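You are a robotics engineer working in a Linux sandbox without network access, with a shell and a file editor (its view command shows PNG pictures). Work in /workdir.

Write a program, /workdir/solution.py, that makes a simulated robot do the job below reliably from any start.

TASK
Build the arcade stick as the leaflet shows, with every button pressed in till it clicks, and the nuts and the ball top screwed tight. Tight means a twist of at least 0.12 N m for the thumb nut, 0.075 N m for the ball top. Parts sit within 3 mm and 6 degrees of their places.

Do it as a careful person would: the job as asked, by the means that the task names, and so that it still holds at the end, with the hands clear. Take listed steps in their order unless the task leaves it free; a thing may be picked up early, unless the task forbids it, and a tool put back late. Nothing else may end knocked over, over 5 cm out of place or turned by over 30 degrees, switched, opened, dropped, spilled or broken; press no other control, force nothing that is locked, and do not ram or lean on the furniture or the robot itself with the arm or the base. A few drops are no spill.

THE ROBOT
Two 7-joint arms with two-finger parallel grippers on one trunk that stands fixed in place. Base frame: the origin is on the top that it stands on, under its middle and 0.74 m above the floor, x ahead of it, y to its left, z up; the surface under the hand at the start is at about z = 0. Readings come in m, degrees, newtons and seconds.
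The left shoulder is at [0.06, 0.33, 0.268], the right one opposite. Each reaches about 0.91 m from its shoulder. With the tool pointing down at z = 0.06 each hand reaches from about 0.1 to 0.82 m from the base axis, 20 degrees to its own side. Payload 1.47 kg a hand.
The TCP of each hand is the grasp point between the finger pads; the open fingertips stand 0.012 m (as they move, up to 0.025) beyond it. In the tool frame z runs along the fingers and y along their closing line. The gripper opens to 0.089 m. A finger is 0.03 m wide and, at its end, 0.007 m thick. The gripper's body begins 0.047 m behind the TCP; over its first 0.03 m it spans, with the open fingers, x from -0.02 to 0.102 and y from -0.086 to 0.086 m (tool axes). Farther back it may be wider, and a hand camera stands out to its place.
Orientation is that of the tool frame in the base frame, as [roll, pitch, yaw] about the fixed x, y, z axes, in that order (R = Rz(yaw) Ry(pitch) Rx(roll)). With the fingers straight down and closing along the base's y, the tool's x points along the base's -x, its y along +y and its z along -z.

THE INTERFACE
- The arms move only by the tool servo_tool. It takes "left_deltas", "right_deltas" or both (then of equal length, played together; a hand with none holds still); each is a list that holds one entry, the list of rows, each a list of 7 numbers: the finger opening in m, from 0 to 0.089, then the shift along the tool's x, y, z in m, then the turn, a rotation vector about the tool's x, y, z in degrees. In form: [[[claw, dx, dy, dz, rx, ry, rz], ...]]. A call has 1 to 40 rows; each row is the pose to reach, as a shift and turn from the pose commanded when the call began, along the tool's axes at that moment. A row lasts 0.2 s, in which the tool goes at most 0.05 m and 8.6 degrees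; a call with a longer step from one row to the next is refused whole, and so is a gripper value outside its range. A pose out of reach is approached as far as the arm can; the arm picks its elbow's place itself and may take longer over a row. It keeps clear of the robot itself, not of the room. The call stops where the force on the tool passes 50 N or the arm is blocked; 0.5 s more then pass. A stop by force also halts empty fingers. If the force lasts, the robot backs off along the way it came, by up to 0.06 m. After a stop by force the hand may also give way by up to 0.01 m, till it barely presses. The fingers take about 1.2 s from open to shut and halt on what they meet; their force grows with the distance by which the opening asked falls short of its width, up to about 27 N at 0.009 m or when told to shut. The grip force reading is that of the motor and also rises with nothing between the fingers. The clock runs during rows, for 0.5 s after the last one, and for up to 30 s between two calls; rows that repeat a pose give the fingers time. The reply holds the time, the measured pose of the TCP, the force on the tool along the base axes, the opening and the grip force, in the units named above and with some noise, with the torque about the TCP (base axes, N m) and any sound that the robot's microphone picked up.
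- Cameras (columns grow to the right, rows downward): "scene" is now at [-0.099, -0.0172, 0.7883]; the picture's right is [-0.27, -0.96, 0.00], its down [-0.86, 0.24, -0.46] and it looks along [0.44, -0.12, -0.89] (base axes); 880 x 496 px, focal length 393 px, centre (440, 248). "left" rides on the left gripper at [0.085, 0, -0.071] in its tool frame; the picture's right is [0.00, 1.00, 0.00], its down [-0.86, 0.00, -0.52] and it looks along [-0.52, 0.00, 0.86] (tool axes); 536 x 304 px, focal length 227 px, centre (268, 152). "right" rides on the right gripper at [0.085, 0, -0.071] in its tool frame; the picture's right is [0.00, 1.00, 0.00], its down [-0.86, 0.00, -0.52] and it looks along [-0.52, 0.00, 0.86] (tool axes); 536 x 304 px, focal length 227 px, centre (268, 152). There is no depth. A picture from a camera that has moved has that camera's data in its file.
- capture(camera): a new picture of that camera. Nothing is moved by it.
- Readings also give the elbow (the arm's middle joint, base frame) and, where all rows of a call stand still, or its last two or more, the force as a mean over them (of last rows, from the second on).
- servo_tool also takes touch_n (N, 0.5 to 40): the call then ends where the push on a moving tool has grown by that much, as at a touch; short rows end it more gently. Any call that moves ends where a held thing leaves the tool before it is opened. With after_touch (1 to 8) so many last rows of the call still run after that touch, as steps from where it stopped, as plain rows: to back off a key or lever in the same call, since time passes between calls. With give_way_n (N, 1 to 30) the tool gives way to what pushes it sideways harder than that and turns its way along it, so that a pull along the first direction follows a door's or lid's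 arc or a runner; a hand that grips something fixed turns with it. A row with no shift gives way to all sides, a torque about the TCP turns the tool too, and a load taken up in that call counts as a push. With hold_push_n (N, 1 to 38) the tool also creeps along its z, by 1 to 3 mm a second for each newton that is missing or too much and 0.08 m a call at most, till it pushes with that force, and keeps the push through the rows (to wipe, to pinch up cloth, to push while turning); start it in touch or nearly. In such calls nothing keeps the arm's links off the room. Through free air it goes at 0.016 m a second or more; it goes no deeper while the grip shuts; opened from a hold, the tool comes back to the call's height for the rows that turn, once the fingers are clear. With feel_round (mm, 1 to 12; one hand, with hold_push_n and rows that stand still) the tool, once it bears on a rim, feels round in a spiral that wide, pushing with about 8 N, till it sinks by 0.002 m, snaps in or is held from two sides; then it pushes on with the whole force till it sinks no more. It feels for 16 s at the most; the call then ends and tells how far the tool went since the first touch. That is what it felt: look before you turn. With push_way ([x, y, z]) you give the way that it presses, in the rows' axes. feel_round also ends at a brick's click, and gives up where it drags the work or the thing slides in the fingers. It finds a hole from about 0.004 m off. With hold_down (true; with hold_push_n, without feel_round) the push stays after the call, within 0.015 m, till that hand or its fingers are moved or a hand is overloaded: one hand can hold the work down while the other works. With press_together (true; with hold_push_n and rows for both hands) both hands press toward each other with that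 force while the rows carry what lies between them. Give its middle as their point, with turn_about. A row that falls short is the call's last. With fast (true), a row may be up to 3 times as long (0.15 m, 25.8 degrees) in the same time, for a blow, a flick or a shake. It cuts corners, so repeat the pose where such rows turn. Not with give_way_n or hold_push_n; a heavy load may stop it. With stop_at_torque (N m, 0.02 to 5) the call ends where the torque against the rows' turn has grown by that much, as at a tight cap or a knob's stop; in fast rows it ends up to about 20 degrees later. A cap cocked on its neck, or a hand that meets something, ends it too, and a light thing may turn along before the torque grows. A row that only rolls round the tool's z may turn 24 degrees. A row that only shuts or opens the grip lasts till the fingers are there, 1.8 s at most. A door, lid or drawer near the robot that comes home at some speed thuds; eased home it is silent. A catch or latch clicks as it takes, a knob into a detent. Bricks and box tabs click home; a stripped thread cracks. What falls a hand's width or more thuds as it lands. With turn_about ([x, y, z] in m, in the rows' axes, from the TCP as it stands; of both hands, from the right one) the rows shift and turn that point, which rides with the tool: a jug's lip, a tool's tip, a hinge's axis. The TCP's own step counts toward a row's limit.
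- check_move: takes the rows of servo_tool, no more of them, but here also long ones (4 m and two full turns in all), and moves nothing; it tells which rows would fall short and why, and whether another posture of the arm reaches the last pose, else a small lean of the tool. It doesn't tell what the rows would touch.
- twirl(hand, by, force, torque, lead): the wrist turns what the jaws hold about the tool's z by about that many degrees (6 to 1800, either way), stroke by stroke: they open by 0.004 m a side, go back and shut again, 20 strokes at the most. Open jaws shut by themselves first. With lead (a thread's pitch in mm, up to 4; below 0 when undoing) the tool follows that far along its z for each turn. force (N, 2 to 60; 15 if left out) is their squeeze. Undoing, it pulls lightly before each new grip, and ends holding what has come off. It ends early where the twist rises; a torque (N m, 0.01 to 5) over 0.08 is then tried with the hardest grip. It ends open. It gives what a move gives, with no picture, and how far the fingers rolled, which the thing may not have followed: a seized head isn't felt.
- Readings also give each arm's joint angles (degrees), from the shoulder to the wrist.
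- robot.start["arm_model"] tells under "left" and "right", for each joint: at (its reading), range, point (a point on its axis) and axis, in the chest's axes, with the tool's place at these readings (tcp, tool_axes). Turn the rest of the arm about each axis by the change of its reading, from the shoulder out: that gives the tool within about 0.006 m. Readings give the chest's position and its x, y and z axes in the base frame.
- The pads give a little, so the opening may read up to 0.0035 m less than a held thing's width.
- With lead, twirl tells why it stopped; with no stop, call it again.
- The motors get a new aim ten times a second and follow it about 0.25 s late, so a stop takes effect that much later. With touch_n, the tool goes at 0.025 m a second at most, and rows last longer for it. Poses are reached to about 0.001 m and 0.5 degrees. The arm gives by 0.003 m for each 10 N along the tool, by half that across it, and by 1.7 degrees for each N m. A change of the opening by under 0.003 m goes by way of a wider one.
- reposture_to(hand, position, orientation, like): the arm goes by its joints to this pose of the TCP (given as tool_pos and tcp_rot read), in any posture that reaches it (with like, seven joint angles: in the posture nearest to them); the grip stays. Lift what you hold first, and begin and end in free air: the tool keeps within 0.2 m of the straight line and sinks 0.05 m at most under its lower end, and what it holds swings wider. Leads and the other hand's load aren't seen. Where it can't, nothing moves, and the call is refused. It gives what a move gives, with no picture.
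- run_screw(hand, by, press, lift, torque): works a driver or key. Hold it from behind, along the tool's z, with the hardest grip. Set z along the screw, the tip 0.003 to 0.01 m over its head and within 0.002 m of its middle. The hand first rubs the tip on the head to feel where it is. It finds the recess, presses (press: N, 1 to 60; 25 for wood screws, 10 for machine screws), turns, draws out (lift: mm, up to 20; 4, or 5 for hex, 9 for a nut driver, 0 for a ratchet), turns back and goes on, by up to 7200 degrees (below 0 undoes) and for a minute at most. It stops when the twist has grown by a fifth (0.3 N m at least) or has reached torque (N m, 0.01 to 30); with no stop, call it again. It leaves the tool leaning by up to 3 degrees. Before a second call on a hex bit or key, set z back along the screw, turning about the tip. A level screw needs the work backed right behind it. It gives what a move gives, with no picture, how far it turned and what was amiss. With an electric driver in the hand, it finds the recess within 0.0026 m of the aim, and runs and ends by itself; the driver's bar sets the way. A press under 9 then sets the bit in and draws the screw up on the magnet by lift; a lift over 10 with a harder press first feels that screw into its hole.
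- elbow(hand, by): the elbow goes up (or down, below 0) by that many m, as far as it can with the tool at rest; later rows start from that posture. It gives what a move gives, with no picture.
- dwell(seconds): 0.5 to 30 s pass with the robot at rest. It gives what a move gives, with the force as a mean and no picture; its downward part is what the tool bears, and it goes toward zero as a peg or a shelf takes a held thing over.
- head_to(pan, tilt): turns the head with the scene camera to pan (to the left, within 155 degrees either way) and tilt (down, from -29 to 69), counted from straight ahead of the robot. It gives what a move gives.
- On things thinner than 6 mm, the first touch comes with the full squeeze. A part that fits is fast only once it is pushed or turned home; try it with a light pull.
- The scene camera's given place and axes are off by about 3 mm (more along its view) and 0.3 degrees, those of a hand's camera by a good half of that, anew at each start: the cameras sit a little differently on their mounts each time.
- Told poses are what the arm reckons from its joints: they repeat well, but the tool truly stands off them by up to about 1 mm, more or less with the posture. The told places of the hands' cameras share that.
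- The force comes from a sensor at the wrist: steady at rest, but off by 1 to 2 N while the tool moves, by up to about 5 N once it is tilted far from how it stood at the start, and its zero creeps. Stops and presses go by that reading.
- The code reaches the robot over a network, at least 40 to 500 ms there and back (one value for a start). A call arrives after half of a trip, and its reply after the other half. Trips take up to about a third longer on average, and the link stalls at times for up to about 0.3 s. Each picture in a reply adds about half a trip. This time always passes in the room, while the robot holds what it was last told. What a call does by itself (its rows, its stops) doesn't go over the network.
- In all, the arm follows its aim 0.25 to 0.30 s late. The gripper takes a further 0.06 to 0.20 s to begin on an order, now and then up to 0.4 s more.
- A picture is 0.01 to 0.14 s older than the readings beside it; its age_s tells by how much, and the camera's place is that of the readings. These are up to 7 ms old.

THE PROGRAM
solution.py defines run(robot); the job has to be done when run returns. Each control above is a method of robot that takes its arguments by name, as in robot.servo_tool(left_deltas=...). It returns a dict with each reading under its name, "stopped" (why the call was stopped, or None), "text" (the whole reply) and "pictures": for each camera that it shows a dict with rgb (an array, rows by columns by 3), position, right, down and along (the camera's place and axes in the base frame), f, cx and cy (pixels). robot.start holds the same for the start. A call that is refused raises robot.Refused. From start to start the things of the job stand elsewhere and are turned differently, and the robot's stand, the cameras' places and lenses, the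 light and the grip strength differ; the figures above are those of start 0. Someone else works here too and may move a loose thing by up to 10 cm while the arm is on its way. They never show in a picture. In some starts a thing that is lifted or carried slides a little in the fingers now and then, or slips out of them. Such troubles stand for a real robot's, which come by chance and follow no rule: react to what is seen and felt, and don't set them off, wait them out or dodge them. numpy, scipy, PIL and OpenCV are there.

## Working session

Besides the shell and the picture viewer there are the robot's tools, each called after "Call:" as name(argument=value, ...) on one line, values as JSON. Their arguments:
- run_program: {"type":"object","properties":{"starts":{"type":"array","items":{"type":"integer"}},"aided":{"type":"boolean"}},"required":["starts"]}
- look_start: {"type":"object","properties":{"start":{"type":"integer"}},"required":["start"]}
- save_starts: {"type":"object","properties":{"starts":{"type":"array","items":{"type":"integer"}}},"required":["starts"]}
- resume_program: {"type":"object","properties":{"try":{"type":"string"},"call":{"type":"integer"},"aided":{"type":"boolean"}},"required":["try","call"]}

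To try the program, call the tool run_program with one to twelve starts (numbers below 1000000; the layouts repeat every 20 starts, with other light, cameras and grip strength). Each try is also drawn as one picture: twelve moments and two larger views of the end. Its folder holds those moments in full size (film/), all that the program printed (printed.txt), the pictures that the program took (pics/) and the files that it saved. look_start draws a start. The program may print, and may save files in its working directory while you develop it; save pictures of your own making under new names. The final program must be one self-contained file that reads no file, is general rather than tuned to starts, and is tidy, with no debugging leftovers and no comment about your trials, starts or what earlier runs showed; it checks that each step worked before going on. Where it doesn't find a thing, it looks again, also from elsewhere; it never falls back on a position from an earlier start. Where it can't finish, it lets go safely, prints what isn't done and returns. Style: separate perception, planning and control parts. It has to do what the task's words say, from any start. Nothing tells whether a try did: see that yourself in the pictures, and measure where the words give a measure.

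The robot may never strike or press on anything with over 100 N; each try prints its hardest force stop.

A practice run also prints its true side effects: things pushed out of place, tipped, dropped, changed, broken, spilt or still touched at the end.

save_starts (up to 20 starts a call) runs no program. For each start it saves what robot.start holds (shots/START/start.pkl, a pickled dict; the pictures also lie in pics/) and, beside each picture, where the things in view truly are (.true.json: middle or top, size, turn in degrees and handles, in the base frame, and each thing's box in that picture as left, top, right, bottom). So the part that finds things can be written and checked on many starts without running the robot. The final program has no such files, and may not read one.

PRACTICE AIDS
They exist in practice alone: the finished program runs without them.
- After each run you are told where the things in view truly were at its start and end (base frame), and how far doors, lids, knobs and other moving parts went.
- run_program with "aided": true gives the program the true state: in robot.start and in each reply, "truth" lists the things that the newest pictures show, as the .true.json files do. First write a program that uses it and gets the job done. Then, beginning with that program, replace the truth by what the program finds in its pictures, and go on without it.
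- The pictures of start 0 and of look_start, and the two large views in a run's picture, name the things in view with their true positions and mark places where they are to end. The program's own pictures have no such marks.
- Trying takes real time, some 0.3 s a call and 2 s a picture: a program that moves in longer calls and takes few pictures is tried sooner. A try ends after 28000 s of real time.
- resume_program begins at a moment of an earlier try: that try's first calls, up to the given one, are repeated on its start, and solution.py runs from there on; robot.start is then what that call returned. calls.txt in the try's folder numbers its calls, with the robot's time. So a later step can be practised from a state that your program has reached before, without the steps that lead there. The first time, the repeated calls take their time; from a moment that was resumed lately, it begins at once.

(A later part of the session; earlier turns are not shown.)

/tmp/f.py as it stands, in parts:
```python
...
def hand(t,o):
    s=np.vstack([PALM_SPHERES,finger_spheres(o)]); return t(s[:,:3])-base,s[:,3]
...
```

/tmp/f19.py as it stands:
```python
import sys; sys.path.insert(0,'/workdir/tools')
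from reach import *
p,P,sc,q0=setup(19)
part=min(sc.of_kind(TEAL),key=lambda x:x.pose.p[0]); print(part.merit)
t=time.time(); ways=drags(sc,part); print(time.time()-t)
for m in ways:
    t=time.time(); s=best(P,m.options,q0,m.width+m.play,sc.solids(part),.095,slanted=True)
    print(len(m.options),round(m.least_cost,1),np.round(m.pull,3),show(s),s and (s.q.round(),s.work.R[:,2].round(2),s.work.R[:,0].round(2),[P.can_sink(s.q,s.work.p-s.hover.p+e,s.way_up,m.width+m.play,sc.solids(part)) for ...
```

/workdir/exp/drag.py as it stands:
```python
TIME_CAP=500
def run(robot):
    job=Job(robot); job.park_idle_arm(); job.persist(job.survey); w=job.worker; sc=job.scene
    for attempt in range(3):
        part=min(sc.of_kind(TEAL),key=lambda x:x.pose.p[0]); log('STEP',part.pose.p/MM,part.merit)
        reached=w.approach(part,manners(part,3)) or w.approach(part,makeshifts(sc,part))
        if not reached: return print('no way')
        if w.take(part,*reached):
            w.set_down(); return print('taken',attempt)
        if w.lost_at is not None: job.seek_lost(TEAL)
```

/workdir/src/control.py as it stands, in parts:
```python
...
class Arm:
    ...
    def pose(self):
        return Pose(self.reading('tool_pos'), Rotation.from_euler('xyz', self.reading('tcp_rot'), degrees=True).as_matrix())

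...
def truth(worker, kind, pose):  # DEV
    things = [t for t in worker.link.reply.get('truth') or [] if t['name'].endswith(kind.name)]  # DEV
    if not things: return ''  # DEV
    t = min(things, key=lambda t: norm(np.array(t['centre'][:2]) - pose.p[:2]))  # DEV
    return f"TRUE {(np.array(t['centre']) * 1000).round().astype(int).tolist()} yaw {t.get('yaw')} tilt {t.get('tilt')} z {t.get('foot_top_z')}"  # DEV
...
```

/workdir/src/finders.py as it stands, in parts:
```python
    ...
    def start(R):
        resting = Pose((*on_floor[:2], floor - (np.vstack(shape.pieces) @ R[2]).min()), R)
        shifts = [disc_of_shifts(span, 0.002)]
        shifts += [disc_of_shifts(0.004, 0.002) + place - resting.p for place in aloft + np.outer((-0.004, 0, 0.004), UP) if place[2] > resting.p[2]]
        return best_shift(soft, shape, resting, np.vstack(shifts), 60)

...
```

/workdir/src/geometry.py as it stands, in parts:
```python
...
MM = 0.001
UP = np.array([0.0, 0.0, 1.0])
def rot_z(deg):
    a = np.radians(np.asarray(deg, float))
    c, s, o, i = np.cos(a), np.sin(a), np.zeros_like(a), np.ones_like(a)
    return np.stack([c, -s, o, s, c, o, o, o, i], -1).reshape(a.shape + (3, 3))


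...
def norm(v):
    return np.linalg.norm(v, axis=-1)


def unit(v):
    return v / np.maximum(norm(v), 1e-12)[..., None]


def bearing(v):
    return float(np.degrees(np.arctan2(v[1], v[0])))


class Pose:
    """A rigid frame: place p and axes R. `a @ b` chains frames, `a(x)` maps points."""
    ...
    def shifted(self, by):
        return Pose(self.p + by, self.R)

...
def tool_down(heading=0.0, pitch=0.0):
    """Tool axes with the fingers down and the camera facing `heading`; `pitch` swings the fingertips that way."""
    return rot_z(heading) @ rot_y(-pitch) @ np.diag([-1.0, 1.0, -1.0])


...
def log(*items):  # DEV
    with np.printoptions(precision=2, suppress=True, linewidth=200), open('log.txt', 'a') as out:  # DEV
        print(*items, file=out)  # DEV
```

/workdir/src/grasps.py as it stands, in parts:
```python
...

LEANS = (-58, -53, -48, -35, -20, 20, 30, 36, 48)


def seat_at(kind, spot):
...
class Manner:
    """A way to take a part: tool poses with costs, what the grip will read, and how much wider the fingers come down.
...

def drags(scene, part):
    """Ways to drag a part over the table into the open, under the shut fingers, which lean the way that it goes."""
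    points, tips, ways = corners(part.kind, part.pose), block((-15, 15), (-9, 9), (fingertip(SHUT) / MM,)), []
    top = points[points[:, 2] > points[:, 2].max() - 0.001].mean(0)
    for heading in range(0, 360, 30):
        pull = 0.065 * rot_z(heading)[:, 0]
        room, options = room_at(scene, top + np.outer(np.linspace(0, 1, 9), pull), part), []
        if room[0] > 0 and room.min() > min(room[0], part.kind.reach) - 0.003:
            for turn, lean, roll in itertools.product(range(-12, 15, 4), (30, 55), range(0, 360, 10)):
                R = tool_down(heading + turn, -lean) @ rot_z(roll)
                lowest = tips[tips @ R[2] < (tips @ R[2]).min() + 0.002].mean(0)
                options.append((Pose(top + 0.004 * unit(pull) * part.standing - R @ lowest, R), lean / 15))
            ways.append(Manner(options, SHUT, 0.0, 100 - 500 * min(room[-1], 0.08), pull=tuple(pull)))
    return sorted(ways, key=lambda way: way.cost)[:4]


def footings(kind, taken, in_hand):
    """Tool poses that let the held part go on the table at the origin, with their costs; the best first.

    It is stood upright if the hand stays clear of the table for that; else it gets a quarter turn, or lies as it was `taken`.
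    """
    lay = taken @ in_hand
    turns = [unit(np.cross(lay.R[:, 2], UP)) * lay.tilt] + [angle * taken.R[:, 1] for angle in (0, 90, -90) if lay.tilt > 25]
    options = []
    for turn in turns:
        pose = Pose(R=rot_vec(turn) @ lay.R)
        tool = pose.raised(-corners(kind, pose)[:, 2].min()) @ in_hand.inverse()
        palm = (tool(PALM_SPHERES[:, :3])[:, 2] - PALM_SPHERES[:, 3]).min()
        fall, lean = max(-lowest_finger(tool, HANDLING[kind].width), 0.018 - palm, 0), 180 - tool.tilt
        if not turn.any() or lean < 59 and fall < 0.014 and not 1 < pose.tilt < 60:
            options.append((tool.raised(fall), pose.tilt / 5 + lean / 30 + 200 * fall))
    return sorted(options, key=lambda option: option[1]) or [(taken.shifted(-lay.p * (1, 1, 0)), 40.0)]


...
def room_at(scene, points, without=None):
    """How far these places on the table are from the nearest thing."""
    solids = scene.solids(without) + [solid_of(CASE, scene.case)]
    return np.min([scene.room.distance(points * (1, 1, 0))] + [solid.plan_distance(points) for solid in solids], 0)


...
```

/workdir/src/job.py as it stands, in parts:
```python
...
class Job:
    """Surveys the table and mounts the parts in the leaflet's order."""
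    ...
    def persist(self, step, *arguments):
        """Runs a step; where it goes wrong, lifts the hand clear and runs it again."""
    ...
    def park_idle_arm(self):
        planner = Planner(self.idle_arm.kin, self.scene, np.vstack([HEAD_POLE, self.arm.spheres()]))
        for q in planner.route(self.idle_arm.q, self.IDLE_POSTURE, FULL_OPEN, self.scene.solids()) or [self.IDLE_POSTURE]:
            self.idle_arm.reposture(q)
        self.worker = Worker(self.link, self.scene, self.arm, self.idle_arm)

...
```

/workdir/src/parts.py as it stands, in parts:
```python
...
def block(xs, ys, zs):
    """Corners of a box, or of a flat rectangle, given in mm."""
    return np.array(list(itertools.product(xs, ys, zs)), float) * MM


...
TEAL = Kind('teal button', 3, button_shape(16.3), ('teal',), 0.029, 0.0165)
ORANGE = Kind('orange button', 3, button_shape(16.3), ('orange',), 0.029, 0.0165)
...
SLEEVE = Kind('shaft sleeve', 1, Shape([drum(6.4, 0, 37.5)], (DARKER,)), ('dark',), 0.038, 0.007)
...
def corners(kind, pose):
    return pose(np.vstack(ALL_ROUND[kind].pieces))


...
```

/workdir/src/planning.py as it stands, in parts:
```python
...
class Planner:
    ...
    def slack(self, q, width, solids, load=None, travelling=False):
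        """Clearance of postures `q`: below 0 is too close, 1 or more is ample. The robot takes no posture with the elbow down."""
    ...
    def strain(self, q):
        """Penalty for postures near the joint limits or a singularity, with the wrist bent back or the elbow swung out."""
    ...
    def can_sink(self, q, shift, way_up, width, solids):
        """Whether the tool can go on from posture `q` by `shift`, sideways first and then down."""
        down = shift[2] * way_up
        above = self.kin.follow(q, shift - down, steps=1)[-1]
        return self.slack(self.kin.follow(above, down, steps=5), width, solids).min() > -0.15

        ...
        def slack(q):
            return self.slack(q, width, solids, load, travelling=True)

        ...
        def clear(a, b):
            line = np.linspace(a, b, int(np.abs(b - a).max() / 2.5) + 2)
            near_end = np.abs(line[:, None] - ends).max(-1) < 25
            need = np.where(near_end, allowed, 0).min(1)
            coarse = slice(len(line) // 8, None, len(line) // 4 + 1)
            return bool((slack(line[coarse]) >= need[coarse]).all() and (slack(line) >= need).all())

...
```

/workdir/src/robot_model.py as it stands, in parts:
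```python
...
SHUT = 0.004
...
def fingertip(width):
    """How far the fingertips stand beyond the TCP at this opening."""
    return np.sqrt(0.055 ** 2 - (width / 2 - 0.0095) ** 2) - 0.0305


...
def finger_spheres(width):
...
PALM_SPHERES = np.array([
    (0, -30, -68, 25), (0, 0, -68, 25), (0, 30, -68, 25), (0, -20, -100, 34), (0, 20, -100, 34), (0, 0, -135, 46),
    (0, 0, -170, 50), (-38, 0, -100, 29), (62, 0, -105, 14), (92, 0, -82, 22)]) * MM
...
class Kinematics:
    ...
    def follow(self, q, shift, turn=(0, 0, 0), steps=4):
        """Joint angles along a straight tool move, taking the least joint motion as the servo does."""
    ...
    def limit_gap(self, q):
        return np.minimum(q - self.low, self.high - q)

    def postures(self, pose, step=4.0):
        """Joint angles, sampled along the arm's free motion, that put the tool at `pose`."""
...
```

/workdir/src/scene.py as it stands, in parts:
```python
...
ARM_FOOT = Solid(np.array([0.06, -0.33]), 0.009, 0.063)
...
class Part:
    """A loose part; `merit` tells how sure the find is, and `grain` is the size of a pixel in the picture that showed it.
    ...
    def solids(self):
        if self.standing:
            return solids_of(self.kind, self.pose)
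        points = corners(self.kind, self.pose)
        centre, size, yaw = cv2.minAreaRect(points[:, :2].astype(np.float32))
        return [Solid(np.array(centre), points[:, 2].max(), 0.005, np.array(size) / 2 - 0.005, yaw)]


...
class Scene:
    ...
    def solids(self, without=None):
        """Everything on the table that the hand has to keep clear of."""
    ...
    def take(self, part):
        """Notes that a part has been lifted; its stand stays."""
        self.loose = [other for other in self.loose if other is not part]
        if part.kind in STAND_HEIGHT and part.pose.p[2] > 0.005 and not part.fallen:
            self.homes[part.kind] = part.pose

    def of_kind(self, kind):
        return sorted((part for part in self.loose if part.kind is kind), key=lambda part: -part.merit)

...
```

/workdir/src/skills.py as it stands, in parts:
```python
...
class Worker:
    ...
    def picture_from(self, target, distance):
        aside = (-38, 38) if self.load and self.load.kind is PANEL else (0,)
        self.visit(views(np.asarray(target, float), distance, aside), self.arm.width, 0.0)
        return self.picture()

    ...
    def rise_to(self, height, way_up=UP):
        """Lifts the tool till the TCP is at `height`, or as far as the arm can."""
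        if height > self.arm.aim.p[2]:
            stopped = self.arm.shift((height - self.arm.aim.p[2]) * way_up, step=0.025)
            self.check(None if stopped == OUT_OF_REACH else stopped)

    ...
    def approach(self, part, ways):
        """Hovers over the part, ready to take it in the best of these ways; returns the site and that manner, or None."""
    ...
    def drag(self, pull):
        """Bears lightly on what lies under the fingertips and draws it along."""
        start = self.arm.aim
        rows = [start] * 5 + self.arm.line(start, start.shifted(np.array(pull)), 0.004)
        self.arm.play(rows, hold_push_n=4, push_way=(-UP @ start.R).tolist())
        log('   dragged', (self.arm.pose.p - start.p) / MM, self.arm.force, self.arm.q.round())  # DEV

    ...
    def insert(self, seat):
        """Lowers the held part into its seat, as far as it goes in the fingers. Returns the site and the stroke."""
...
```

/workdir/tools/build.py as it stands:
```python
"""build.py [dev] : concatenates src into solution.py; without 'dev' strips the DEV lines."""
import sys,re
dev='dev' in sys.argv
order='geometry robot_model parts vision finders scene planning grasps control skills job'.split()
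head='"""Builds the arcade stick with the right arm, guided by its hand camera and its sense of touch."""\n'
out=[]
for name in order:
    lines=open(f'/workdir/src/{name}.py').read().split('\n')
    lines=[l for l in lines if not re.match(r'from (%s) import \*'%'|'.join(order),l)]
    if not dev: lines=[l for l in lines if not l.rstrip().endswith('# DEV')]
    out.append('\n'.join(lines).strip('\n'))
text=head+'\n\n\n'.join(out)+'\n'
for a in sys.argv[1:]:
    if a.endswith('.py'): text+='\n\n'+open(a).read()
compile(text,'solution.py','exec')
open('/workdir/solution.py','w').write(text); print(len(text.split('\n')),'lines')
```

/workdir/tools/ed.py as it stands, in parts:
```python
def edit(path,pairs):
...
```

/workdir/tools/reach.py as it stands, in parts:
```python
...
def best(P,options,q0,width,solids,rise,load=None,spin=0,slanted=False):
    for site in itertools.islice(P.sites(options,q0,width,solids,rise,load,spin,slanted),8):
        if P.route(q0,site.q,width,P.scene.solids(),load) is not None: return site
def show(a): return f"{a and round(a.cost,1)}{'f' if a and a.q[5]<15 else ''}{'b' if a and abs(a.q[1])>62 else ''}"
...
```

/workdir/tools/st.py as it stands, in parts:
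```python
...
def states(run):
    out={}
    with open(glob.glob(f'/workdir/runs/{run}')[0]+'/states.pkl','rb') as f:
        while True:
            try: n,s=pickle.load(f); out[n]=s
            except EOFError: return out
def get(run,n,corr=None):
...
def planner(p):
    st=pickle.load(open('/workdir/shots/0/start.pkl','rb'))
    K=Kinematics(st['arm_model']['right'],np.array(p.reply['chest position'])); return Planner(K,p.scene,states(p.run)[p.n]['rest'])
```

```bash
cd /workdir; for s in 19 59 79; do echo "== $s"; sed -n '/^STEP/,$p' runs/041_start$s/log.txt | cut -c1-210 | grep -v "  picture"; done
```

```text
== 19
STEP [  83.11 -411.99    0.  ] 0.9672063413962294
 no grasp teal button [  83.11 -411.99    0.  ]
 approach teal button [  83.11 -411.99    0.  ] leaning 55 9.7 0.004 0.0 0.0 [0.07 0.   0.  ]
   seen [  83.47 -411.21    0.  ] 0.0 0.93 TRUE [82, -412, 14] yaw 135.0 tilt 0 z [0.0, 0.029]
   dragged [64.99 -0.57 -8.58] [-0.1 -0.3  0.4] [  70.   37.  -73.  155.   15.   70. -108.]
SEEK teal button [ 148.73 -411.64] 46
   strays teal button [(92, -409, 19, 93, 0.62, 1.0)]
   identify teal button [  92.96 -408.74   15.82] axis [ 0.99  0.13 -0.04] 92.5 0.6 1.0
    TRUE [106, -408, 16] yaw 102.0 tilt 84 z [-0.009, 0.04]
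STEP [  92.96 -408.74   15.82] 2.0
 no grasp teal button [  92.96 -408.74   15.82]
 approach teal button [  92.96 -408.74   15.82] leaning 55 7.9 0.004 0.0 0.0 [0.07 0.   0.  ]
   fallen seen [-1.29  0.18  0.  ] 0.71 0.45
   seen [  91.67 -408.56   15.82] 1.0 2.0 TRUE [106, -408, 16] yaw 102.0 tilt 84 z [-0.009, 0.04]
     # 64 servo_tool 155.0 ['stopped in row 5 touch'] [-0.6 -0.5  0.6]
   dragged [ 64.8   0.2 -13.8] [-0.7 -0.3  0.2] [ 69.  44. -72. 149.  22.  77. 148.]
SEEK teal button [ 157.14 -409.01] 66
   strays teal button [(92, -408, 18, 94, 0.67, 1.0), (106, -408, 0, 0, 0.49, 1.0)]
   identify teal button [  94.17 -406.92   15.79] axis [1.   0.06 0.03] 88.4 0.59 1.0
    TRUE [106, -408, 16] yaw 101.0 tilt 84 z [-0.009, 0.04]
STEP [  94.17 -406.92   15.79] 2.0
 no grasp teal button [  94.17 -406.92   15.79]
 approach teal button [  94.17 -406.92   15.79] leaning 55 7.9 0.004 0.0 0.0 [0.07 0.   0.  ]
   fallen seen [-1.41 -0.33  0.  ] 0.86 0.42
   seen [  92.76 -407.25   15.79] -3.5 2.0 TRUE [106, -408, 16] yaw 101.0 tilt 84 z [-0.009, 0.04]
   dragged [64.99 -0.11 -9.84] [-0.4 -0.2  0.2] [ 66.  44. -73. 148.  22.  78. 149.]
SEEK teal button [ 157.64 -407.6 ] 86
   strays teal button [(103, -396, 0, 0, 0.49, 1.0), (90, -399, 18, 94, 0.51, 1.0)]
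   identify teal button [  89.98 -397.28   15.37] axis [ 0.98  0.21 -0.04] 92.1 0.57 1.0
    TRUE [104, -395, 16] yaw 101.0 tilt 84 z [-0.005, 0.037]
== 59
STEP [  83.2  -411.63    0.  ] 1.0072675770463364
 no grasp teal button [  83.2  -411.63    0.  ]
 approach teal button [  83.2  -411.63    0.  ] leaning 55 9.9 0.004 0.0 0.0 [0.07 0.   0.  ]
   seen [  83.19 -411.7     0.  ] 0.0 0.92 TRUE [83, -412, 14] yaw 135.0 tilt 0 z [0.0, 0.029]
   dragged [ 65.96  -0.28 -10.08] [-0.1 -0.1 -0.2] [  68.   34.  -72.  155.   13.   69. -106.]
SEEK teal button [ 148.33 -411.64] 64
   strays teal button [(93, -408, 16, 92, 0.56, 1.0)]
   identify teal button [  94.25 -407.29   15.49] axis [ 1.   -0.01  0.  ] 89.9 0.65 1.0
    TRUE [107, -409, 16] yaw 95.0 tilt 84 z [-0.008, 0.04]
STEP [  94.25 -407.29   15.49] 2.0
 no grasp teal button [  94.25 -407.29   15.49]
 approach teal button [  94.25 -407.29   15.49] leaning 55 6.9 0.004 0.0 0.0 [0.07 0.   0.  ]
   fallen seen [-1.48 -0.14  0.  ] 0.7 0.45
   seen [  92.77 -407.43   15.49] 0.4 2.0 TRUE [107, -409, 16] yaw 95.0 tilt 84 z [-0.008, 0.04]
   dragged [ 65.    -0.82 -11.14] [-0.4  0.1  0. ] [ 68.  44. -72. 149.  22.  77. 148.]
SEEK teal button [ 157.35 -408.14] 84
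   strays teal button [(92, -409, 14, 88, 0.6, 1.0)]
   identify teal button [  93.62 -407.85   15.37] axis [ 1.   -0.   -0.01] 90.8 0.63 1.0
    TRUE [107, -409, 16] yaw 96.0 tilt 84 z [-0.009, 0.04]
STEP [  93.62 -407.85   15.37] 2.0
 no grasp teal button [  93.62 -407.85   15.37]
 approach teal button [  93.62 -407.85   15.37] leaning 55 6.8 0.004 0.0 0.0 [0.07 0.   0.  ]
   fallen seen [-1.19 -0.26  0.  ] 0.75 0.47
   seen [  92.43 -408.11   15.37] 1.2 2.0 TRUE [107, -409, 16] yaw 96.0 tilt 84 z [-0.009, 0.04]
   dragged [ 65.63  -0.57 -13.96] [ 0.   0.3 -0.1] [ 68.  44. -72. 149.  21.  76. 148.]
SEEK teal button [ 158.23 -408.84] 106
   strays teal button [(92, -408, 15, 90, 0.6, 1.0)]
   identify teal button [  93.43 -407.43   14.8 ] axis [ 1.   -0.02  0.  ] 89.8 0.63 1.0
    TRUE [107, -409, 16] yaw 95.0 tilt 84 z [-0.009, 0.04]
== 79
STEP [  84.78 -411.59    0.  ] 1.0138597846257877
 no grasp teal button [  84.78 -411.59    0.  ]
 approach teal button [  84.78 -411.59    0.  ] leaning 55 9.7 0.004 0.0 0.0 [0.07 0.   0.  ]
   seen [  84.55 -410.82    0.  ] 0.0 1.02 TRUE [83, -412, 14] yaw 135.0 tilt 0 z [0.0, 0.029]
   dragged [ 64.54  -0.55 -10.18] [ 0.   0.  -0.2] [  68.   34.  -72.  155.   13.   70. -106.]
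SEEK teal button [ 149.33 -411.04] 46
   strays teal button [(95, -410, 17, 91, 0.61, 1.0)]
   identify teal button [  95.71 -410.3    15.47] axis [ 1.   -0.06 -0.01] 90.7 0.6 1.0
    TRUE [108, -412, 16] yaw 94.0 tilt 84 z [-0.009, 0.041]
STEP [  95.71 -410.3    15.47] 2.0
 no grasp teal button [  95.71 -410.3    15.47]
 approach teal button [  95.71 -410.3    15.47] leaning 55 6.2 0.004 0.0 0.0 [0.07 0.   0.  ]
   fallen seen [-0.83  0.7   0.  ] 0.87 0.38
   seen [  94.88 -409.61   15.47] -2.5 2.0 TRUE [108, -412, 16] yaw 94.0 tilt 84 z [-0.009, 0.041]
   dragged [ 65.03  -0.15 -14.81] [-0.1  0.1 -0.3] [ 64.  44. -71. 148.  22.  77. 148.]
SEEK teal button [ 159.72 -409.52] 66
   strays teal button [(99, -409, 28, 134, 0.55, 1.0)]
   identify teal button [  96.17 -408.24   15.19] axis [ 1.   -0.06  0.  ] 89.7 0.61 1.0
    TRUE [108, -410, 16] yaw 94.0 tilt 84 z [-0.009, 0.041]
STEP [  96.17 -408.24   15.19] 2.0
 no grasp teal button [  96.17 -408.24   15.19]
 approach teal button [  96.17 -408.24   15.19] leaning 55 6.3 0.004 0.0 0.0 [0.07 0.   0.  ]
   fallen seen [-1.48  0.19  0.  ] 0.78 0.44
   seen [  94.69 -408.05   15.19] -0.6 2.0 TRUE [108, -410, 16] yaw 94.0 tilt 84 z [-0.009, 0.041]
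   dragged [ 64.83   0.36 -14.04] [-0.1 -0.2 -0.2] [ 66.  44. -71. 148.  21.  76. 148.]
SEEK teal button [ 159.54 -407.76] 86
   strays teal button [(95, -408, 17, 92, 0.63, 1.0)]
   identify teal button [  95.98 -407.12   15.59] axis [ 1.   -0.04 -0.  ] 90.2 0.62 1.0
    TRUE [107, -409, 16] yaw 93.0 tilt 84 z [-0.009, 0.04]
```

```bash
cd /workdir; cat > /tmp/h19.py <<'E'
import sys; sys.path.insert(0,'/workdir/tools')
from st import *
run='041_start59'; S=states(run); ns=sorted(S)
n=[k for k in ns if k>80][0] if sys.argv[1]=='lying' else [k for k in ns if k>55][0]
p=get(run,n); P=planner(p); sc=p.scene; part=min(sc.of_kind(TEAL),key=lambda x:x.pose.p[0]); print(n,part.pose.p/MM,sc.room.wall_y); solids=sc.solids(part)
point=part.pose((0,0,.020 if sys.argv[1]=='lying' else .022)); G=P.kin.foot_guard; res=[]
W=0.033+float(sys.argv[2]); hand=np.vstack([PALM_SPHERES,finger_spheres(W)])
for az in range(-30,13,6):
 for lean in (20,26,32,38,44,50,56):
  for roll in range(0,360,10):
   R=tool_down(az,-lean)@rot_z(roll)
   if abs(R[2,1])>.36: continue
   for a in (-.01,-.005,0,.005,.01):
    tool=Pose(point-R@(a,0,fingertip(.033)-.004),R)
    low=tool([(x,y*(W/2+.007),fingertip(W)) for x in (-.015,.015) for y in (1,-1)])[:,2].min()
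    if low<.001: continue
    c=tool(hand[:,:3]); g=(norm(c-G[:3])-G[3]-hand[:,3]).min(); wl=(c[:,1]-hand[:,3]).min()-sc.room.wall_y
    col=(norm(c[:,:2]-ARM_FOOT.centre)-.052-hand[:,3])[c[:,2]>.088].min()
    if g<.021 or wl<.004 or col<.021: continue
    q=P.kin.postures(tool); q=q[(P.kin.limit_gap(q)>P.LIMIT_MARGIN).all(1)]
    if not len(q): continue
    s=P.slack(q,W,solids); q=q[s>-.2]
    if not len(q): continue
    up=UP-R[:,2]; up/=up[2]; path=P.kin.follow(q,.095*up,steps=5); ss=np.minimum(P.slack(path,W,solids).min(0),P.slack(path[-1],W,solids,None,True)); k=ss.argmax()
    res.append((ss[k],az,lean,roll,a,'y',R[:,1].round(2),'guard',round(g*1000),'col',round(col*1000),'wall',round(wl*1000),q[k].round(),round(float(P.strain(q[k])),1)))
res.sort(key=lambda r:-r[0]); print(len(res),sum(r[0]>0 for r in res))
for r in res[:14]: print(round(r[0],2),*r[1:])
E
(python3 /tmp/h19.py lying .008 > /tmp/o1 2>&1 & python3 /tmp/h19.py up .007 >/tmp/o2 2>&1; wait); cat /tmp/o1 /tmp/o2
```

```text
90 [ 268.05 -423.69    0.  ] -0.49437628333547884
1070 542
1.1 12 20 140 -0.01 y [ 0.75 -0.62 -0.22] guard 126 col 134 wall 28 [  89.   45.  -93.  158.   44.   58. -100.] 1.5
1.1 12 26 150 -0.01 y [ 0.62 -0.75 -0.22] guard 138 col 164 wall 28 [ 82.  28. -89. 155.  22.  53. -72.] 0.8
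1.09 12 26 140 -0.005 y [ 0.72 -0.63 -0.28] guard 131 col 139 wall 27 [  83.   56.  -88.  152.   48.   69. -104.] 2.1
1.07 12 26 50 -0.01 y [ 0.54  0.77 -0.34] guard 113 col 105 wall 27 [ 86.  60. -90. 154.  49.  72. 164.] 3.9
1.06 12 20 60 -0.01 y [ 0.69  0.66 -0.3 ] guard 108 col 103 wall 29 [ 100.   27. -107.  162.   23.   48. -164.] 2.3
1.04 12 32 140 0 y [ 0.69 -0.64 -0.34] guard 137 col 144 wall 26 [ 78.  49. -83. 149.  37.  66. -96.] 1.7
1.02 12 20 150 -0.01 y [ 0.64 -0.75 -0.17] guard 131 col 156 wall 27 [ 87.  54. -91. 156.  51.  65. -96.] 2.0
0.98 12 20 70 -0.01 y [ 0.79  0.52 -0.32] guard 118 col 116 wall 26 [  94.   37.  -99.  161.   36.   54. -164.] 2.7
0.96 12 26 150 -0.005 y [ 0.62 -0.75 -0.22] guard 135 col 144 wall 25 [ 83.  60. -88. 152.  50.  71. -96.] 2.2
0.95 12 20 130 -0.01 y [ 0.84 -0.48 -0.26] guard 123 col 130 wall 26 [  88.   55.  -92.  157.   52.   65. -116.] 2.0
0.92 12 20 60 -0.005 y [ 0.69  0.66 -0.3 ] guard 111 col 107 wall 25 [  98.   26. -106.  161.   22.   48. -164.] 2.3
0.92 12 20 50 -0.01 y [ 0.57  0.78 -0.26] guard 101 col 93 wall 25 [ 90.  62. -93. 158.  55.  71. 160.] 3.6
0.91 12 26 130 -0.005 y [ 0.81 -0.49 -0.34] guard 129 col 136 wall 24 [ -96.  -60.   92.  152.   50.   71. -116.] 2.3
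0.91 12 32 150 0 y [ 0.59 -0.76 -0.26] guard 140 col 148 wall 22 [-107.  -22.   99.  151.   11.   56.  -64.] 1.0
60 [  83.2  -411.63    0.  ] -0.49437628333547884
0 0
```

```bash
cd /workdir; sed -i "s/^n=\[k for k in ns if k>80\]\[0\]/n=[k for k in ns if any(a[0]=='teal button' and a[5] for a in S[k]['loose'])][0]/" /tmp/h19.py; python3 /tmp/h19.py lying .008
```

```text
80 [  94.25 -407.29   15.49] -0.49437628333547884
10 0
-0.21 -12 32 190 0 y [-0.35 -0.93  0.09] guard 23 col 35 wall 15 [ 130.   23. -156.  177.   -1.   55.   -8.] 1.4
-0.22 -6 32 180 -0.005 y [-0.1  -0.99 -0.  ] guard 22 col 40 wall 15 [ 131.   23. -153.  177.   -1.   54.  -20.] 1.4
-0.29 -12 26 180 -0.01 y [-0.21 -0.98 -0.  ] guard 27 col 35 wall 12 [  99.   52. -106.  177.   46.   67.  -52.] 3.2
-0.35 -12 32 180 -0.005 y [-0.21 -0.98 -0.  ] guard 24 col 42 wall 12 [ 89.  82. -87. 170.  62.  94. -68.] 7.3
-0.36 -6 32 190 0 y [-0.25 -0.96  0.09] guard 21 col 33 wall 17 [ 129.   25. -151.  178.    2.   55.  -12.] 1.8
-0.43 -12 32 200 0.005 y [-0.48 -0.86  0.18] guard 22 col 29 wall 10 [ 91.  83. -89. 172.  61.  95. -48.] 7.6
-0.53 -12 38 200 0.005 y [-0.46 -0.86  0.21] guard 22 col 41 wall 9 [ 85.  82. -85. 167.  58.  96. -48.] 7.4
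-0.64 -18 26 170 -0.005 y [-0.16 -0.98 -0.08] guard 22 col 36 wall 10 [  99.   48. -112.  178.   41.   65.  -56.] 3.3
-0.69 -18 26 180 -0.005 y [-0.31 -0.95 -0.  ] guard 25 col 33 wall 10 [  98.   50. -110.  178.   44.   66.  -48.] 3.2
-0.73 -18 26 190 -0.005 y [-0.45 -0.89  0.08] guard 29 col 30 wall 9 [  99.   47. -112.  178.   41.   64.  -36.] 3.2
```

```bash
cd /workdir; cat > /tmp/e.py <<'E'
import sys; sys.path.insert(0,'/workdir/tools')
from ed import edit
edit('grasps.py',[
(('def drags(scene, part):','def footings('),'''def drags(scene, part):
    """Ways to drag a part over the table into the open, under the shut fingers, which lean the way that it goes.

    The fingers had best bear on its rear end; from its middle they may tip it over instead.
    """
    points, tips, ways = corners(part.kind, part.pose), block((-15, 15), (-9, 9), (fingertip(SHUT) / MM,)), []
    for heading in range(0, 360, 30):
        ahead, options = rot_z(heading)[:, 0], []
        room = room_at(scene, points.mean(0) + np.outer(np.linspace(0, DRAG, 9), ahead), part)
        if room[0] <= 0 or room.min() < min(room[0], part.kind.reach) - 0.003:
            continue
        for side, cost in ((UP - 0.6 * ahead, 0), (UP, 12)):
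            contact = outermost(points, side, 0.0007) + 0.004 * ahead
            for turn, lean, roll in itertools.product(range(-12, 15, 4), (30, 55), range(0, 360, 10)):
                R = tool_down(heading + turn, -lean) @ rot_z(roll)
                options.append((Pose(contact - R @ outermost(tips, -R[2], 0.002), R), cost + lean / 15))
        ways.append(Manner(options, SHUT, 0.0, 100 - 500 * min(room[-1], 0.08), pull=tuple(DRAG * ahead)))
    return sorted(ways, key=lambda way: way.cost)[:3]


def outermost(points, direction, within):
    """The middle of those points that lie farthest in this direction."""
    return points[points @ direction > (points @ direction).max() - within].mean(0)


'''),
('LEANS = (-58, -53, -48, -35, -20, 20, 30, 36, 48)\n','LEANS = (-58, -53, -48, -35, -20, 20, 30, 36, 48)\nDRAG = 0.06\n')])
edit('skills.py',[('start.shifted(np.array(pull)), 0.004)','start.shifted(np.array(pull)), 0.0025)'),('hold_push_n=4, push_way=(-UP @ start.R)','hold_push_n=6, push_way=(-UP @ start.R)')])
E
python3 /tmp/e.py; python3 /tmp/f19.py | cut -c1-250; cat > /tmp/i19.py <<'E'
import sys; sys.path.insert(0,'/workdir/tools')
from reach import *
p=get('041_start59',80); P=planner(p); sc=p.scene; part=min(sc.of_kind(TEAL),key=lambda x:x.pose.p[0]); q0=np.array(p.reply['right_joint angles'])
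for m in drags(sc,part):
    t=time.time(); s=best(P,m.options,q0,m.width+m.play,sc.solids(part),.095,slanted=True)
    print(len(m.options),round(m.least_cost,1),np.round(m.pull,3),show(s),s and (s.work((0,0,fingertip(SHUT)))/MM,s.q.round(),s.work.R[:,2].round(2),s.work.R[:,0].round(2),[P.can_sink(s.q,s.work.p-s.hover.p+e,s.way_up,m.width+m.play,sc.solids(part)) for e in (0,np.array(m.pull))]),round(time.time()-t,1))
E
python3 /tmp/i19.py | cut -c1-290; python3 tools/build.py dev exp/drag.py
```

```text
0.9889896899816656
0.2934126853942871
1008 75.2 [0.06 0.   0.  ] 15.9 (array([  97.,   47., -108.,  158.,   10.,   91., -118.]), array([-0.82, -0.06, -0.57]), array([ 0.13,  0.95, -0.28]), [np.True_, np.True_]) 6.0
1008 76.1 [-0.05 -0.03  0.  ] None None 4.4
1008 76.1 [ 0.05 -0.03  0.  ] None None 5.7
1008 72.1 [0.06 0.   0.  ] 8.7 (array([  94.44, -421.23,   37.73]), array([  98.,   43., -106.,  154.,    9.,   91., -125.]), array([-0.81, -0.11, -0.57]), array([-0.04,  0.99, -0.14]), [np.True_, np.True_]) 7.0
1008 73.5 [ 0.05 -0.03  0.  ] None None 6.7
1008 79.8 [-0.05 -0.03  0.  ] None None 4.9
2559 lines
```

```bash
cd /workdir; sed -i 's/s and (s.q.round()/s and (s.work((0,0,fingertip(SHUT)))\/MM,P.slack(P.kin.follow(s.q,s.work.p-s.hover.p,steps=5),SHUT,sc.solids(part)),s.q.round()/; s/^for m in ways:/for m in ways[:1]:/' /tmp/f19.py; python3 /tmp/f19.py | cut -c1-300
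```

```text
0.9889896899816656
0.3112199306488037
1008 75.2 [0.06 0.   0.  ] 15.9 (array([  67.91, -423.64,   38.43]), array([0.55, 0.52, 0.49, 0.46, 0.43, 0.05]), array([  97.,   47., -108.,  158.,   10.,   91., -118.]), array([-0.82, -0.06, -0.57]), array([ 0.13,  0.95, -0.28]), [np.True_, np.True_]) 6.7
```

Call:
run_program(starts=[19,59], aided=true)

```text
start 19: the program crashed; ended at 104 s after 44 calls; force stops 0; side effects: none; picture: runs/042_start19/film.png
truly, at the start (base frame, m): encoder board middle [0.408, -0.062, 0.006], turned -75.0 degrees; lever unit middle [0.439, 0.048, 0.042], turned -158.0 degrees; control panel middle [0.231, 0.168, 0.014], turned -27.0 degrees; shaft sleeve middle [0.367, 0.015, 0.019], turned 13.0 degrees; dust washer middle [0.527, 0.083, 0.011], turned 105.0 degrees; thumb nut middle [0.416, -0.446, 0.008], turned -42.0 degrees; thumb nut middle [0.417, -0.175, 0.008], turned -85.0 degrees; thumb nut middle [0.3, -0.338, 0.008], turned -58.0 degrees; thumb nut middle [0.319, -0.222, 0.008], turned 158.0 degrees; orange button middle [0.021, -0.168, 0.014], turned -110.0 degrees; orange button middle [0.103, -0.069, 0.014], turned 55.0 degrees; orange button middle [0.196, -0.337, 0.014], turned 116.0 degrees; teal button middle [0.35, -0.282, 0.014], turned -153.0 degrees; white button middle [0.486, -0.271, 0.014], turned 158.0 degrees; white button middle [0.493, -0.09, 0.014], turned -56.0 degrees; white button middle [0.141, -0.284, 0.014], turned -73.0 degrees
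truly, at the end (base frame, m): encoder board middle [0.408, -0.062, 0.006], turned -75.0 degrees; lever unit middle [0.439, 0.048, 0.042], turned -158.0 degrees; control panel middle [0.231, 0.168, 0.014], turned -27.0 degrees; shaft sleeve middle [0.367, 0.015, 0.019], turned 13.0 degrees; dust washer middle [0.527, 0.083, 0.011], turned 105.0 degrees; thumb nut middle [0.417, -0.175, 0.008], turned -85.0 degrees; thumb nut middle [0.319, -0.222, 0.008], turned 158.0 degrees; orange button middle [0.021, -0.168, 0.014], turned -110.0 degrees; orange button middle [0.103, -0.069, 0.014], turned 55.0 degrees; orange button middle [0.196, -0.337, 0.014], turned 116.0 degrees; teal button middle [0.082, -0.412, 0.014], turned 135.0 degrees; teal button middle [0.35, -0.282, 0.014], turned -153.0 degrees; white button middle [0.486, -0.271, 0.014], turned 158.0 degrees; white button middle [0.493, -0.09, 0.014], turned -56.0 degrees; white button middle [0.141, -0.284, 0.014], turned -73.0 degrees; ball top middle [0.241, -0.24, 0.016], turned 61.0 degrees
Traceback (most recent call last):
  File "solution.py", line 2556, in run
    if w.take(part,*reached):
       ~~~~~~^^^^^^^^^^^^^^^
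  File "solution.py", line 2086, in take
    if self.sink(goal, max(part.solids()[0].top - lowest_finger(goal, manner.width), 0) + 0.014, 5, site.way_up) > 0.003:
       ~~~~~~~~~^^^^^^^^^^^^^^^^^^^^^^^^^^^^^^^^^^^^^^^^^^^^^^^^^^^^^^^^^^^^^^^^^^^^^^^^^^^^^^^^^^^^^^^^^^^^^^^^
  File "solution.py", line 2045, in sink
    self.check(stopped if stopped == OUT_OF_REACH and left > 0.0035 else None)
    ~~~~~~~~~~^^^^^^^^^^^^^^^^^^^^^^^^^^^^^^^^^^^^^^^^^^^^^^^^^^^^^^^^^^^^^^^^
  File "solution.py", line 2024, in check
    raise Trouble(f'the arm was stopped: {stopped}')
<run_path>.Trouble: the arm was stopped: the place is out of reach

start 59: the program crashed; ended at 96 s after 44 calls; force stops 0; side effects: none; picture: runs/042_start59/film.png
truly, at the start (base frame, m): encoder board middle [0.408, -0.062, 0.006], turned -75.0 degrees; lever unit middle [0.439, 0.048, 0.042], turned -158.0 degrees; control panel middle [0.231, 0.169, 0.014], turned -27.0 degrees; shaft sleeve middle [0.367, 0.015, 0.019], turned 13.0 degrees; dust washer middle [0.527, 0.083, 0.011], turned 105.0 degrees; thumb nut middle [0.416, -0.446, 0.008], turned -42.0 degrees; thumb nut middle [0.417, -0.175, 0.008], turned -85.0 degrees; thumb nut middle [0.3, -0.338, 0.008], turned -58.0 degrees; thumb nut middle [0.319, -0.222, 0.008], turned 158.0 degrees; orange button middle [0.021, -0.168, 0.014], turned -110.0 degrees; orange button middle [0.103, -0.069, 0.014], turned 55.0 degrees; teal button middle [0.269, -0.424, 0.014], turned -138.0 degrees; teal button middle [0.35, -0.282, 0.014], turned -153.0 degrees; white button middle [0.486, -0.271, 0.014], turned 158.0 degrees; white button middle [0.493, -0.09, 0.014], turned -56.0 degrees; ball top middle [0.242,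 -0.24, 0.016], turned 61.0 degrees
truly, at the end (base frame, m): encoder board middle [0.408, -0.062, 0.006], turned -75.0 degrees; lever unit middle [0.439, 0.048, 0.042], turned -158.0 degrees; control panel middle [0.231, 0.169, 0.014], turned -27.0 degrees; shaft sleeve middle [0.367, 0.015, 0.019], turned 13.0 degrees; dust washer middle [0.527, 0.083, 0.011], turned 105.0 degrees; thumb nut middle [0.417, -0.175, 0.008], turned -85.0 degrees; thumb nut middle [0.319, -0.222, 0.008], turned 158.0 degrees; orange button middle [0.021, -0.168, 0.014], turned -110.0 degrees; orange button middle [0.103, -0.069, 0.014], turned 55.0 degrees; orange button middle [0.196, -0.337, 0.014], turned 116.0 degrees; teal button middle [0.083, -0.412, 0.014], turned 135.0 degrees; white button middle [0.486, -0.271, 0.014], turned 158.0 degrees; white button middle [0.493, -0.09, 0.014], turned -56.0 degrees; white button middle [0.141, -0.284, 0.014], turned -73.0 degrees; ball top middle [0.242, -0.24, 0.016], turned 61.0 degrees; black thumb nut middle [0.313, 0.406, 0.052], turned -90.0 degrees
Traceback (most recent call last):
  File "solution.py", line 2556, in run
    if w.take(part,*reached):
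       ~~~~~~^^^^^^^^^^^^^^^
  File "solution.py", line 2086, in take
    if self.sink(goal, max(part.solids()[0].top - lowest_finger(goal, manner.width), 0) + 0.014, 5, site.way_up) > 0.003:
       ~~~~~~~~~^^^^^^^^^^^^^^^^^^^^^^^^^^^^^^^^^^^^^^^^^^^^^^^^^^^^^^^^^^^^^^^^^^^^^^^^^^^^^^^^^^^^^^^^^^^^^^^^
  File "solution.py", line 2045, in sink
    self.check(stopped if stopped == OUT_OF_REACH and left > 0.0035 else None)
    ~~~~~~~~~~^^^^^^^^^^^^^^^^^^^^^^^^^^^^^^^^^^^^^^^^^^^^^^^^^^^^^^^^^^^^^^^^
  File "solution.py", line 2024, in check
    raise Trouble(f'the arm was stopped: {stopped}')
<run_path>.Trouble: the arm was stopped: the place is out of reach
```

```bash
cd /workdir; for s in 19 59; do sed -n '/^STEP/,$p' runs/042_start$s/log.txt | cut -c1-420; tail -3 runs/042_start$s/calls.txt | cut -c1-300; done; grep -n "ut of reach" runs/029*/log.txt runs/030*/log.txt | head -5 | cut -c1-400; ls exp
```

```text
STEP [  83.34 -412.04    0.  ] 0.9196994938654517
 no grasp teal button [  83.34 -412.04    0.  ]
 approach teal button [  83.34 -412.04    0.  ] leaning 55 15.0 0.004 0.0 0.0 [0.06 0.   0.  ]
  picture 42 98.4 [ 137.5 -418.4  146.9] [  97.   46. -108.  158.    9.   91. -117.]
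   seen [  83.03 -412.05    0.  ] 0.0 0.98 TRUE [82, -412, 14] yaw 135.0 tilt 0 z [0.0, 0.029]
     # 44 servo_tool 103.6 ["right hand out of reach, approached as far as the arm can: row 3 (row 3: the arm would meet the robot's body; short by 0.004 m and 0.0 degrees)"] [-0.4 -0.1  0.5]
42 98.6 s capture
43 102.2 s servo_tool
44 103.6 s servo_tool
STEP [  82.48 -412.12    0.  ] 0.9670271186098085
 no grasp teal button [  82.48 -412.12    0.  ]
 approach teal button [  82.48 -412.12    0.  ] leaning 55 16.0 0.004 0.0 0.0 [0.06 0.   0.  ]
  picture 42 91.5 [ 136.7 -418.6  147.4] [  99.   44. -111.  158.    8.   90. -115.]
   seen [  83.19 -411.5     0.  ] 0.0 0.97 TRUE [83, -412, 14] yaw 135.0 tilt 0 z [0.0, 0.029]
     # 44 servo_tool 96.2 ["right hand out of reach, approached as far as the arm can: row 3 (row 3: the arm would meet the robot's body; short by 0.006 m and 0.0 degrees)"] [ 0.   0.2 -0.4]
42 91.5 s capture
43 95.0 s servo_tool
44 96.2 s servo_tool
runs/029_start2/log.txt:41:     # 16 servo_tool 47.7 ["right hand out of reach, approached as far as the arm can: row 9 (row 9: the arm would meet the robot's body; short by 0.02 m and 0.0 degrees)"] [-0.3 -0.1 -0.1]
runs/029_start2/log.txt:43:     # 23 servo_tool 66.1 ["right hand out of reach, approached as far as the arm can: row 10 (row 10: the arm would meet the robot's body; short by 0.011 m and 0.0 degrees)"] [-0.1  0.1  0.1]
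runs/029_start2/log.txt:45:     # 29 servo_tool 79.9 ['right hand out of reach, approached as far as the arm can: row 10 (row 10: joint 2, 4 at its end (1 is at the shoulder); short by 0.021 m and 0.0 degrees)'] [ 0.  -0.2  0.3]
runs/029_start2/log.txt:47:     # 32 servo_tool 89.7 ["right hand out of reach, approached as far as the arm can: row 10 (row 10: the arm would meet the robot's body; short by 0.019 m and 0.0 degrees)"] [ 0.2 -0.3 -0.4]
runs/029_start2/log.txt:49:     # 38 servo_tool 102.7 ["right hand out of reach, approached as far as the arm can: row 11 (row 11: the arm would meet the robot's body; short by 0.021 m and 0.0 degrees)"] [ 0.  -0.4 -0.2]
corner.py
drag.py
drops.py
lift.py
probe.py
slips.py
```

```bash
cd /workdir; cat > exp/drag2.py <<'E'
TIME_CAP=500
def run(robot):
    job=Job(robot); job.park_idle_arm(); job.persist(job.survey); w=job.worker; sc=job.scene; arm=job.arm
    tips=block((-15, 15), (-9, 9), (fingertip(SHUT) / MM,))
    parts=sorted(sc.of_kind(TEAL)+sc.of_kind(ORANGE),key=lambda x:-room_at(sc,x.pose.p,x))
    offs=[-10,-7,-4,-1,-10,-4] if sc.case.p[1]>-.25 else [-14,-4,-7,-1,-7,-10]
    for part,off in zip(parts,offs):
        ways=drags(sc,part)
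        for m in ways:
            ahead=unit(np.array(m.pull)); h=bearing(ahead); m.options=[]
            for roll in (110,250):
                R=tool_down(h+6,-55)@rot_z(roll); m.options.append((Pose(part.pose.p+(0,0,.0273 if off>-12 else .024)+off*MM*ahead-R@outermost(tips,-R[2],.002),R),0))
        try:
            reached=w.approach(part,ways)
            if not reached: continue
            before=part.pose.p; w.take(part,*reached); w.lost_at=None; sc.upset.clear()
            w.picture_from(before+np.array(reached[1].pull)/2,.25)
            log('RESULT',off,before/MM,np.array(reached[1].pull)/MM,truth(w,part.kind,Pose(before+np.array(reached[1].pull)/2)))
            sc.loose.append(Part(SLEEVE,Pose(before+np.array(reached[1].pull)*.7),.5,.001))
        except Trouble as e: log('TROUBLE',e); w.rise_to(.17)
E
python3 tools/build.py dev exp/drag2.py
```

```text
2569 lines
```

Call:
run_program(starts=[2,5], aided=true)

```text
start 2: the program ran to its end; ended at 141 s after 68 calls; force stops 0; side effects: none; picture: runs/043_start2/film.png
truly, at the start (base frame, m): encoder board middle [0.478, -0.355, 0.006], turned 58.0 degrees; lever unit middle [0.419, -0.246, 0.042], turned -180.0 degrees; control panel middle [0.224, -0.145, 0.014], turned 2.0 degrees; shaft sleeve middle [0.501, -0.682, 0.019], turned -95.0 degrees; dust washer middle [0.399, -0.172, 0.011], turned 83.0 degrees; thumb nut middle [0.422, -0.488, 0.008], turned -49.0 degrees; thumb nut middle [0.409, -0.577, 0.008], turned -176.0 degrees; thumb nut middle [0.409, -0.725, 0.008], turned 112.0 degrees; thumb nut middle [0.463, -0.461, 0.008], turned 11.0 degrees; orange button middle [0.323, -0.719, 0.014], turned 92.0 degrees; orange button middle [0.291, -0.629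, 0.014], turned -143.0 degrees; orange button middle [0.202, -0.723, 0.014], turned 25.0 degrees; teal button middle [0.2, -0.642, 0.014], turned -86.0 degrees; teal button middle [0.007, -0.629, 0.014], turned -70.0 degrees; teal button middle [0.124, -0.677, 0.014], turned 138.0 degrees; white button middle [0.155, -0.272, 0.014], turned 99.0 degrees
truly, at the end (base frame, m): encoder board middle [0.478, -0.355, 0.006], turned 58.0 degrees; lever unit middle [0.419, -0.246, 0.042], turned -180.0 degrees; control panel middle [0.224, -0.145, 0.014], turned 2.0 degrees; dust washer middle [0.399, -0.172, 0.011], turned 83.0 degrees; thumb nut middle [0.422, -0.488, 0.008], turned -49.0 degrees; thumb nut middle [0.463, -0.461, 0.008], turned 11.0 degrees; orange button middle [0.321, -0.724, 0.014], turned 101.0 degrees; orange button middle [0.291, -0.629, 0.014], turned -143.0 degrees; orange button middle [0.202, -0.723, 0.014], turned 25.0 degrees; teal button middle [0.18, -0.63, 0.016], turned -115.0 degrees; teal button middle [0.045, -0.599, 0.014], turned -67.0 degrees; teal button middle [0.124, -0.677, 0.014], turned 138.0 degrees; white button middle [0.155, -0.272, 0.014], turned 99.0 degrees; white button middle [0.254, -0.562, 0.014], turned -170.0 degrees; white button middle [0.139, -0.482, 0.014], turned -106.0 degrees; arcade stick case middle [0.265, -0.38, 0.031], turned -90.0 degrees

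start 5: the program ran to its end; ended at 190 s after 96 calls; force stops 0; side effects: none; picture: runs/043_start5/film.png
truly, at the start (base frame, m): encoder board middle [0.376, -0.043, 0.006], turned 65.0 degrees; lever unit middle [0.412, -0.153, 0.042], turned -31.0 degrees; control panel middle [0.203, -0.06, 0.014], turned -6.0 degrees; shaft sleeve middle [0.43, -0.375, 0.019], turned -179.0 degrees; dust washer middle [0.495, -0.051, 0.011], turned 103.0 degrees; thumb nut middle [0.491, -0.354, 0.008], turned -51.0 degrees; thumb nut middle [0.357, -0.43, 0.008], turned -87.0 degrees; thumb nut middle [0.391, -0.232, 0.008], turned -12.0 degrees; thumb nut middle [0.382, -0.595, 0.008], turned 157.0 degrees; orange button middle [0.288, -0.656, 0.014], turned 5.0 degrees; orange button middle [0.12, -0.577, 0.014], turned 162.0 degrees; orange button middle [0.471, -0.47, 0.014], turned -77.0 degrees; teal button middle [0.301, -0.512, 0.014], turned -64.0 degrees; teal button middle [0.162, -0.473, 0.014], turned -17.0 degrees; teal button middle [0.454, -0.288, 0.014], turned -144.0 degrees; white button middle [0.382, -0.481, 0.014], turned 28.0 degrees
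truly, at the end (base frame, m): encoder board middle [0.376, -0.043, 0.006], turned 65.0 degrees; lever unit middle [0.412, -0.153, 0.042], turned -31.0 degrees; control panel middle [0.203, -0.06, 0.014], turned -6.0 degrees; shaft sleeve middle [0.43, -0.375, 0.019], turned -179.0 degrees; dust washer middle [0.495, -0.051, 0.011], turned 103.0 degrees; thumb nut middle [0.491, -0.354, 0.008], turned -51.0 degrees; thumb nut middle [0.357, -0.43, 0.008], turned -87.0 degrees; thumb nut middle [0.391, -0.232, 0.008], turned -12.0 degrees; thumb nut middle [0.382, -0.595, 0.008], turned 157.0 degrees; orange button middle [0.336, -0.626, 0.014], turned 2.0 degrees; orange button middle [0.175, -0.575, 0.014], turned 160.0 degrees; orange button middle [0.471, -0.439, 0.016], turned -28.0 degrees; teal button middle [0.349, -0.543, 0.014], turned -62.0 degrees; teal button middle [0.452, -0.232, 0.014], turned -147.0 degrees; white button middle [0.382, -0.481, 0.014], turned 28.0 degrees; white button middle [0.275, -0.442, 0.014], turned 89.0 degrees
```

```bash
cd /workdir; grep -h "RESULT\|dragged\|TROUBLE\|no grasp\|short" runs/043_start*/log.txt | cut -c1-170
```

```text
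   dragged [51.4 30.3 -3.5] [-2.5  0.2  8.1] [ -8.  -6. -46. 171. -82.  61.  55.]
RESULT -14 [   7.73 -628.08    0.  ] [51.96 30.    0.  ] TRUE [57, -602, 14] yaw -68.0 tilt 0 z [0.0, 0.029]
   dragged [ 29.12  50.17 -32.68] [-2.6 -2.   5.6] [-31.  25.   4. 135. -80.  58.  45.]
RESULT -4 [ 323.27 -718.34    0.  ] [30.   51.96  0.  ] TRUE [321, -724, 14] yaw 101.0 tilt 0 z [0.0, 0.029]
 no grasp teal button [ 124.41 -676.11    0.  ]
   dragged [-52.61  30.29 -17.08] [-0.1  0.2  0.2] [-22.  32. -82. 165.  98.  85.  86.]
RESULT -1 [ 200.25 -641.42    0.  ] [-51.96  30.     0.  ] TRUE [180, -630, 16] yaw -115.0 tilt 84 z [-0.009, 0.04]
 no grasp orange button [ 201.6  -722.26    0.  ]
 no grasp orange button [ 291.15 -628.17    0.  ]
   dragged [58.6  0.1 -2.3] [-3.5 -0.9  6.9] [-10.  20. -28. 139. -29.  69. -94.]
RESULT -14 [ 119.71 -576.65    0.  ] [60.  0.  0.] TRUE [175, -575, 14] yaw 160.0 tilt 0 z [0.0, 0.029]
   dragged [ 0.38 57.97 -3.48] [ 0.  -2.7  5.7] [ 10.  35.  31. 116. -58.  87. -90.]
RESULT -4 [ 452.11 -288.6     0.  ] [ 0. 60.  0.] TRUE [452, -232, 14] yaw -147.0 tilt 0 z [0.0, 0.029]
RESULT -7 [ 159.83 -473.25    0.  ] [-51.96 -30.     0.  ] TRUE [162, -473, 14] yaw -17.0 tilt 0 z [0.0, 0.029]
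   dragged [ -0.04  59.93 -22.48] [ 0.  -0.2  0.1] [ 10.  25.   4. 131. -69.  63. -96.]
RESULT -1 [ 469.83 -470.3     0.  ] [ 0. 60.  0.] TRUE [471, -439, 16] yaw -28.0 tilt 84 z [-0.005, 0.036]
   dragged [ 50.43 -29.79  -4.18] [-3.   1.4  6.8] [-11.  44. -24.  96.   6.  97.  55.]
RESULT -7 [ 299.46 -511.72    0.  ] [ 51.96 -30.     0.  ] TRUE [349, -543, 14] yaw -62.0 tilt 0 z [0.0, 0.029]
   dragged [50.92 28.69 -4.08] [-3.3 -1.6  6.1] [  -4.   32.  -22.  120.  -39.   68. -104.]
RESULT -10 [ 287.31 -655.58    0.  ] [51.96 30.    0.  ] TRUE [336, -626, 14] yaw 2.0 tilt 0 z [0.0, 0.029]
```

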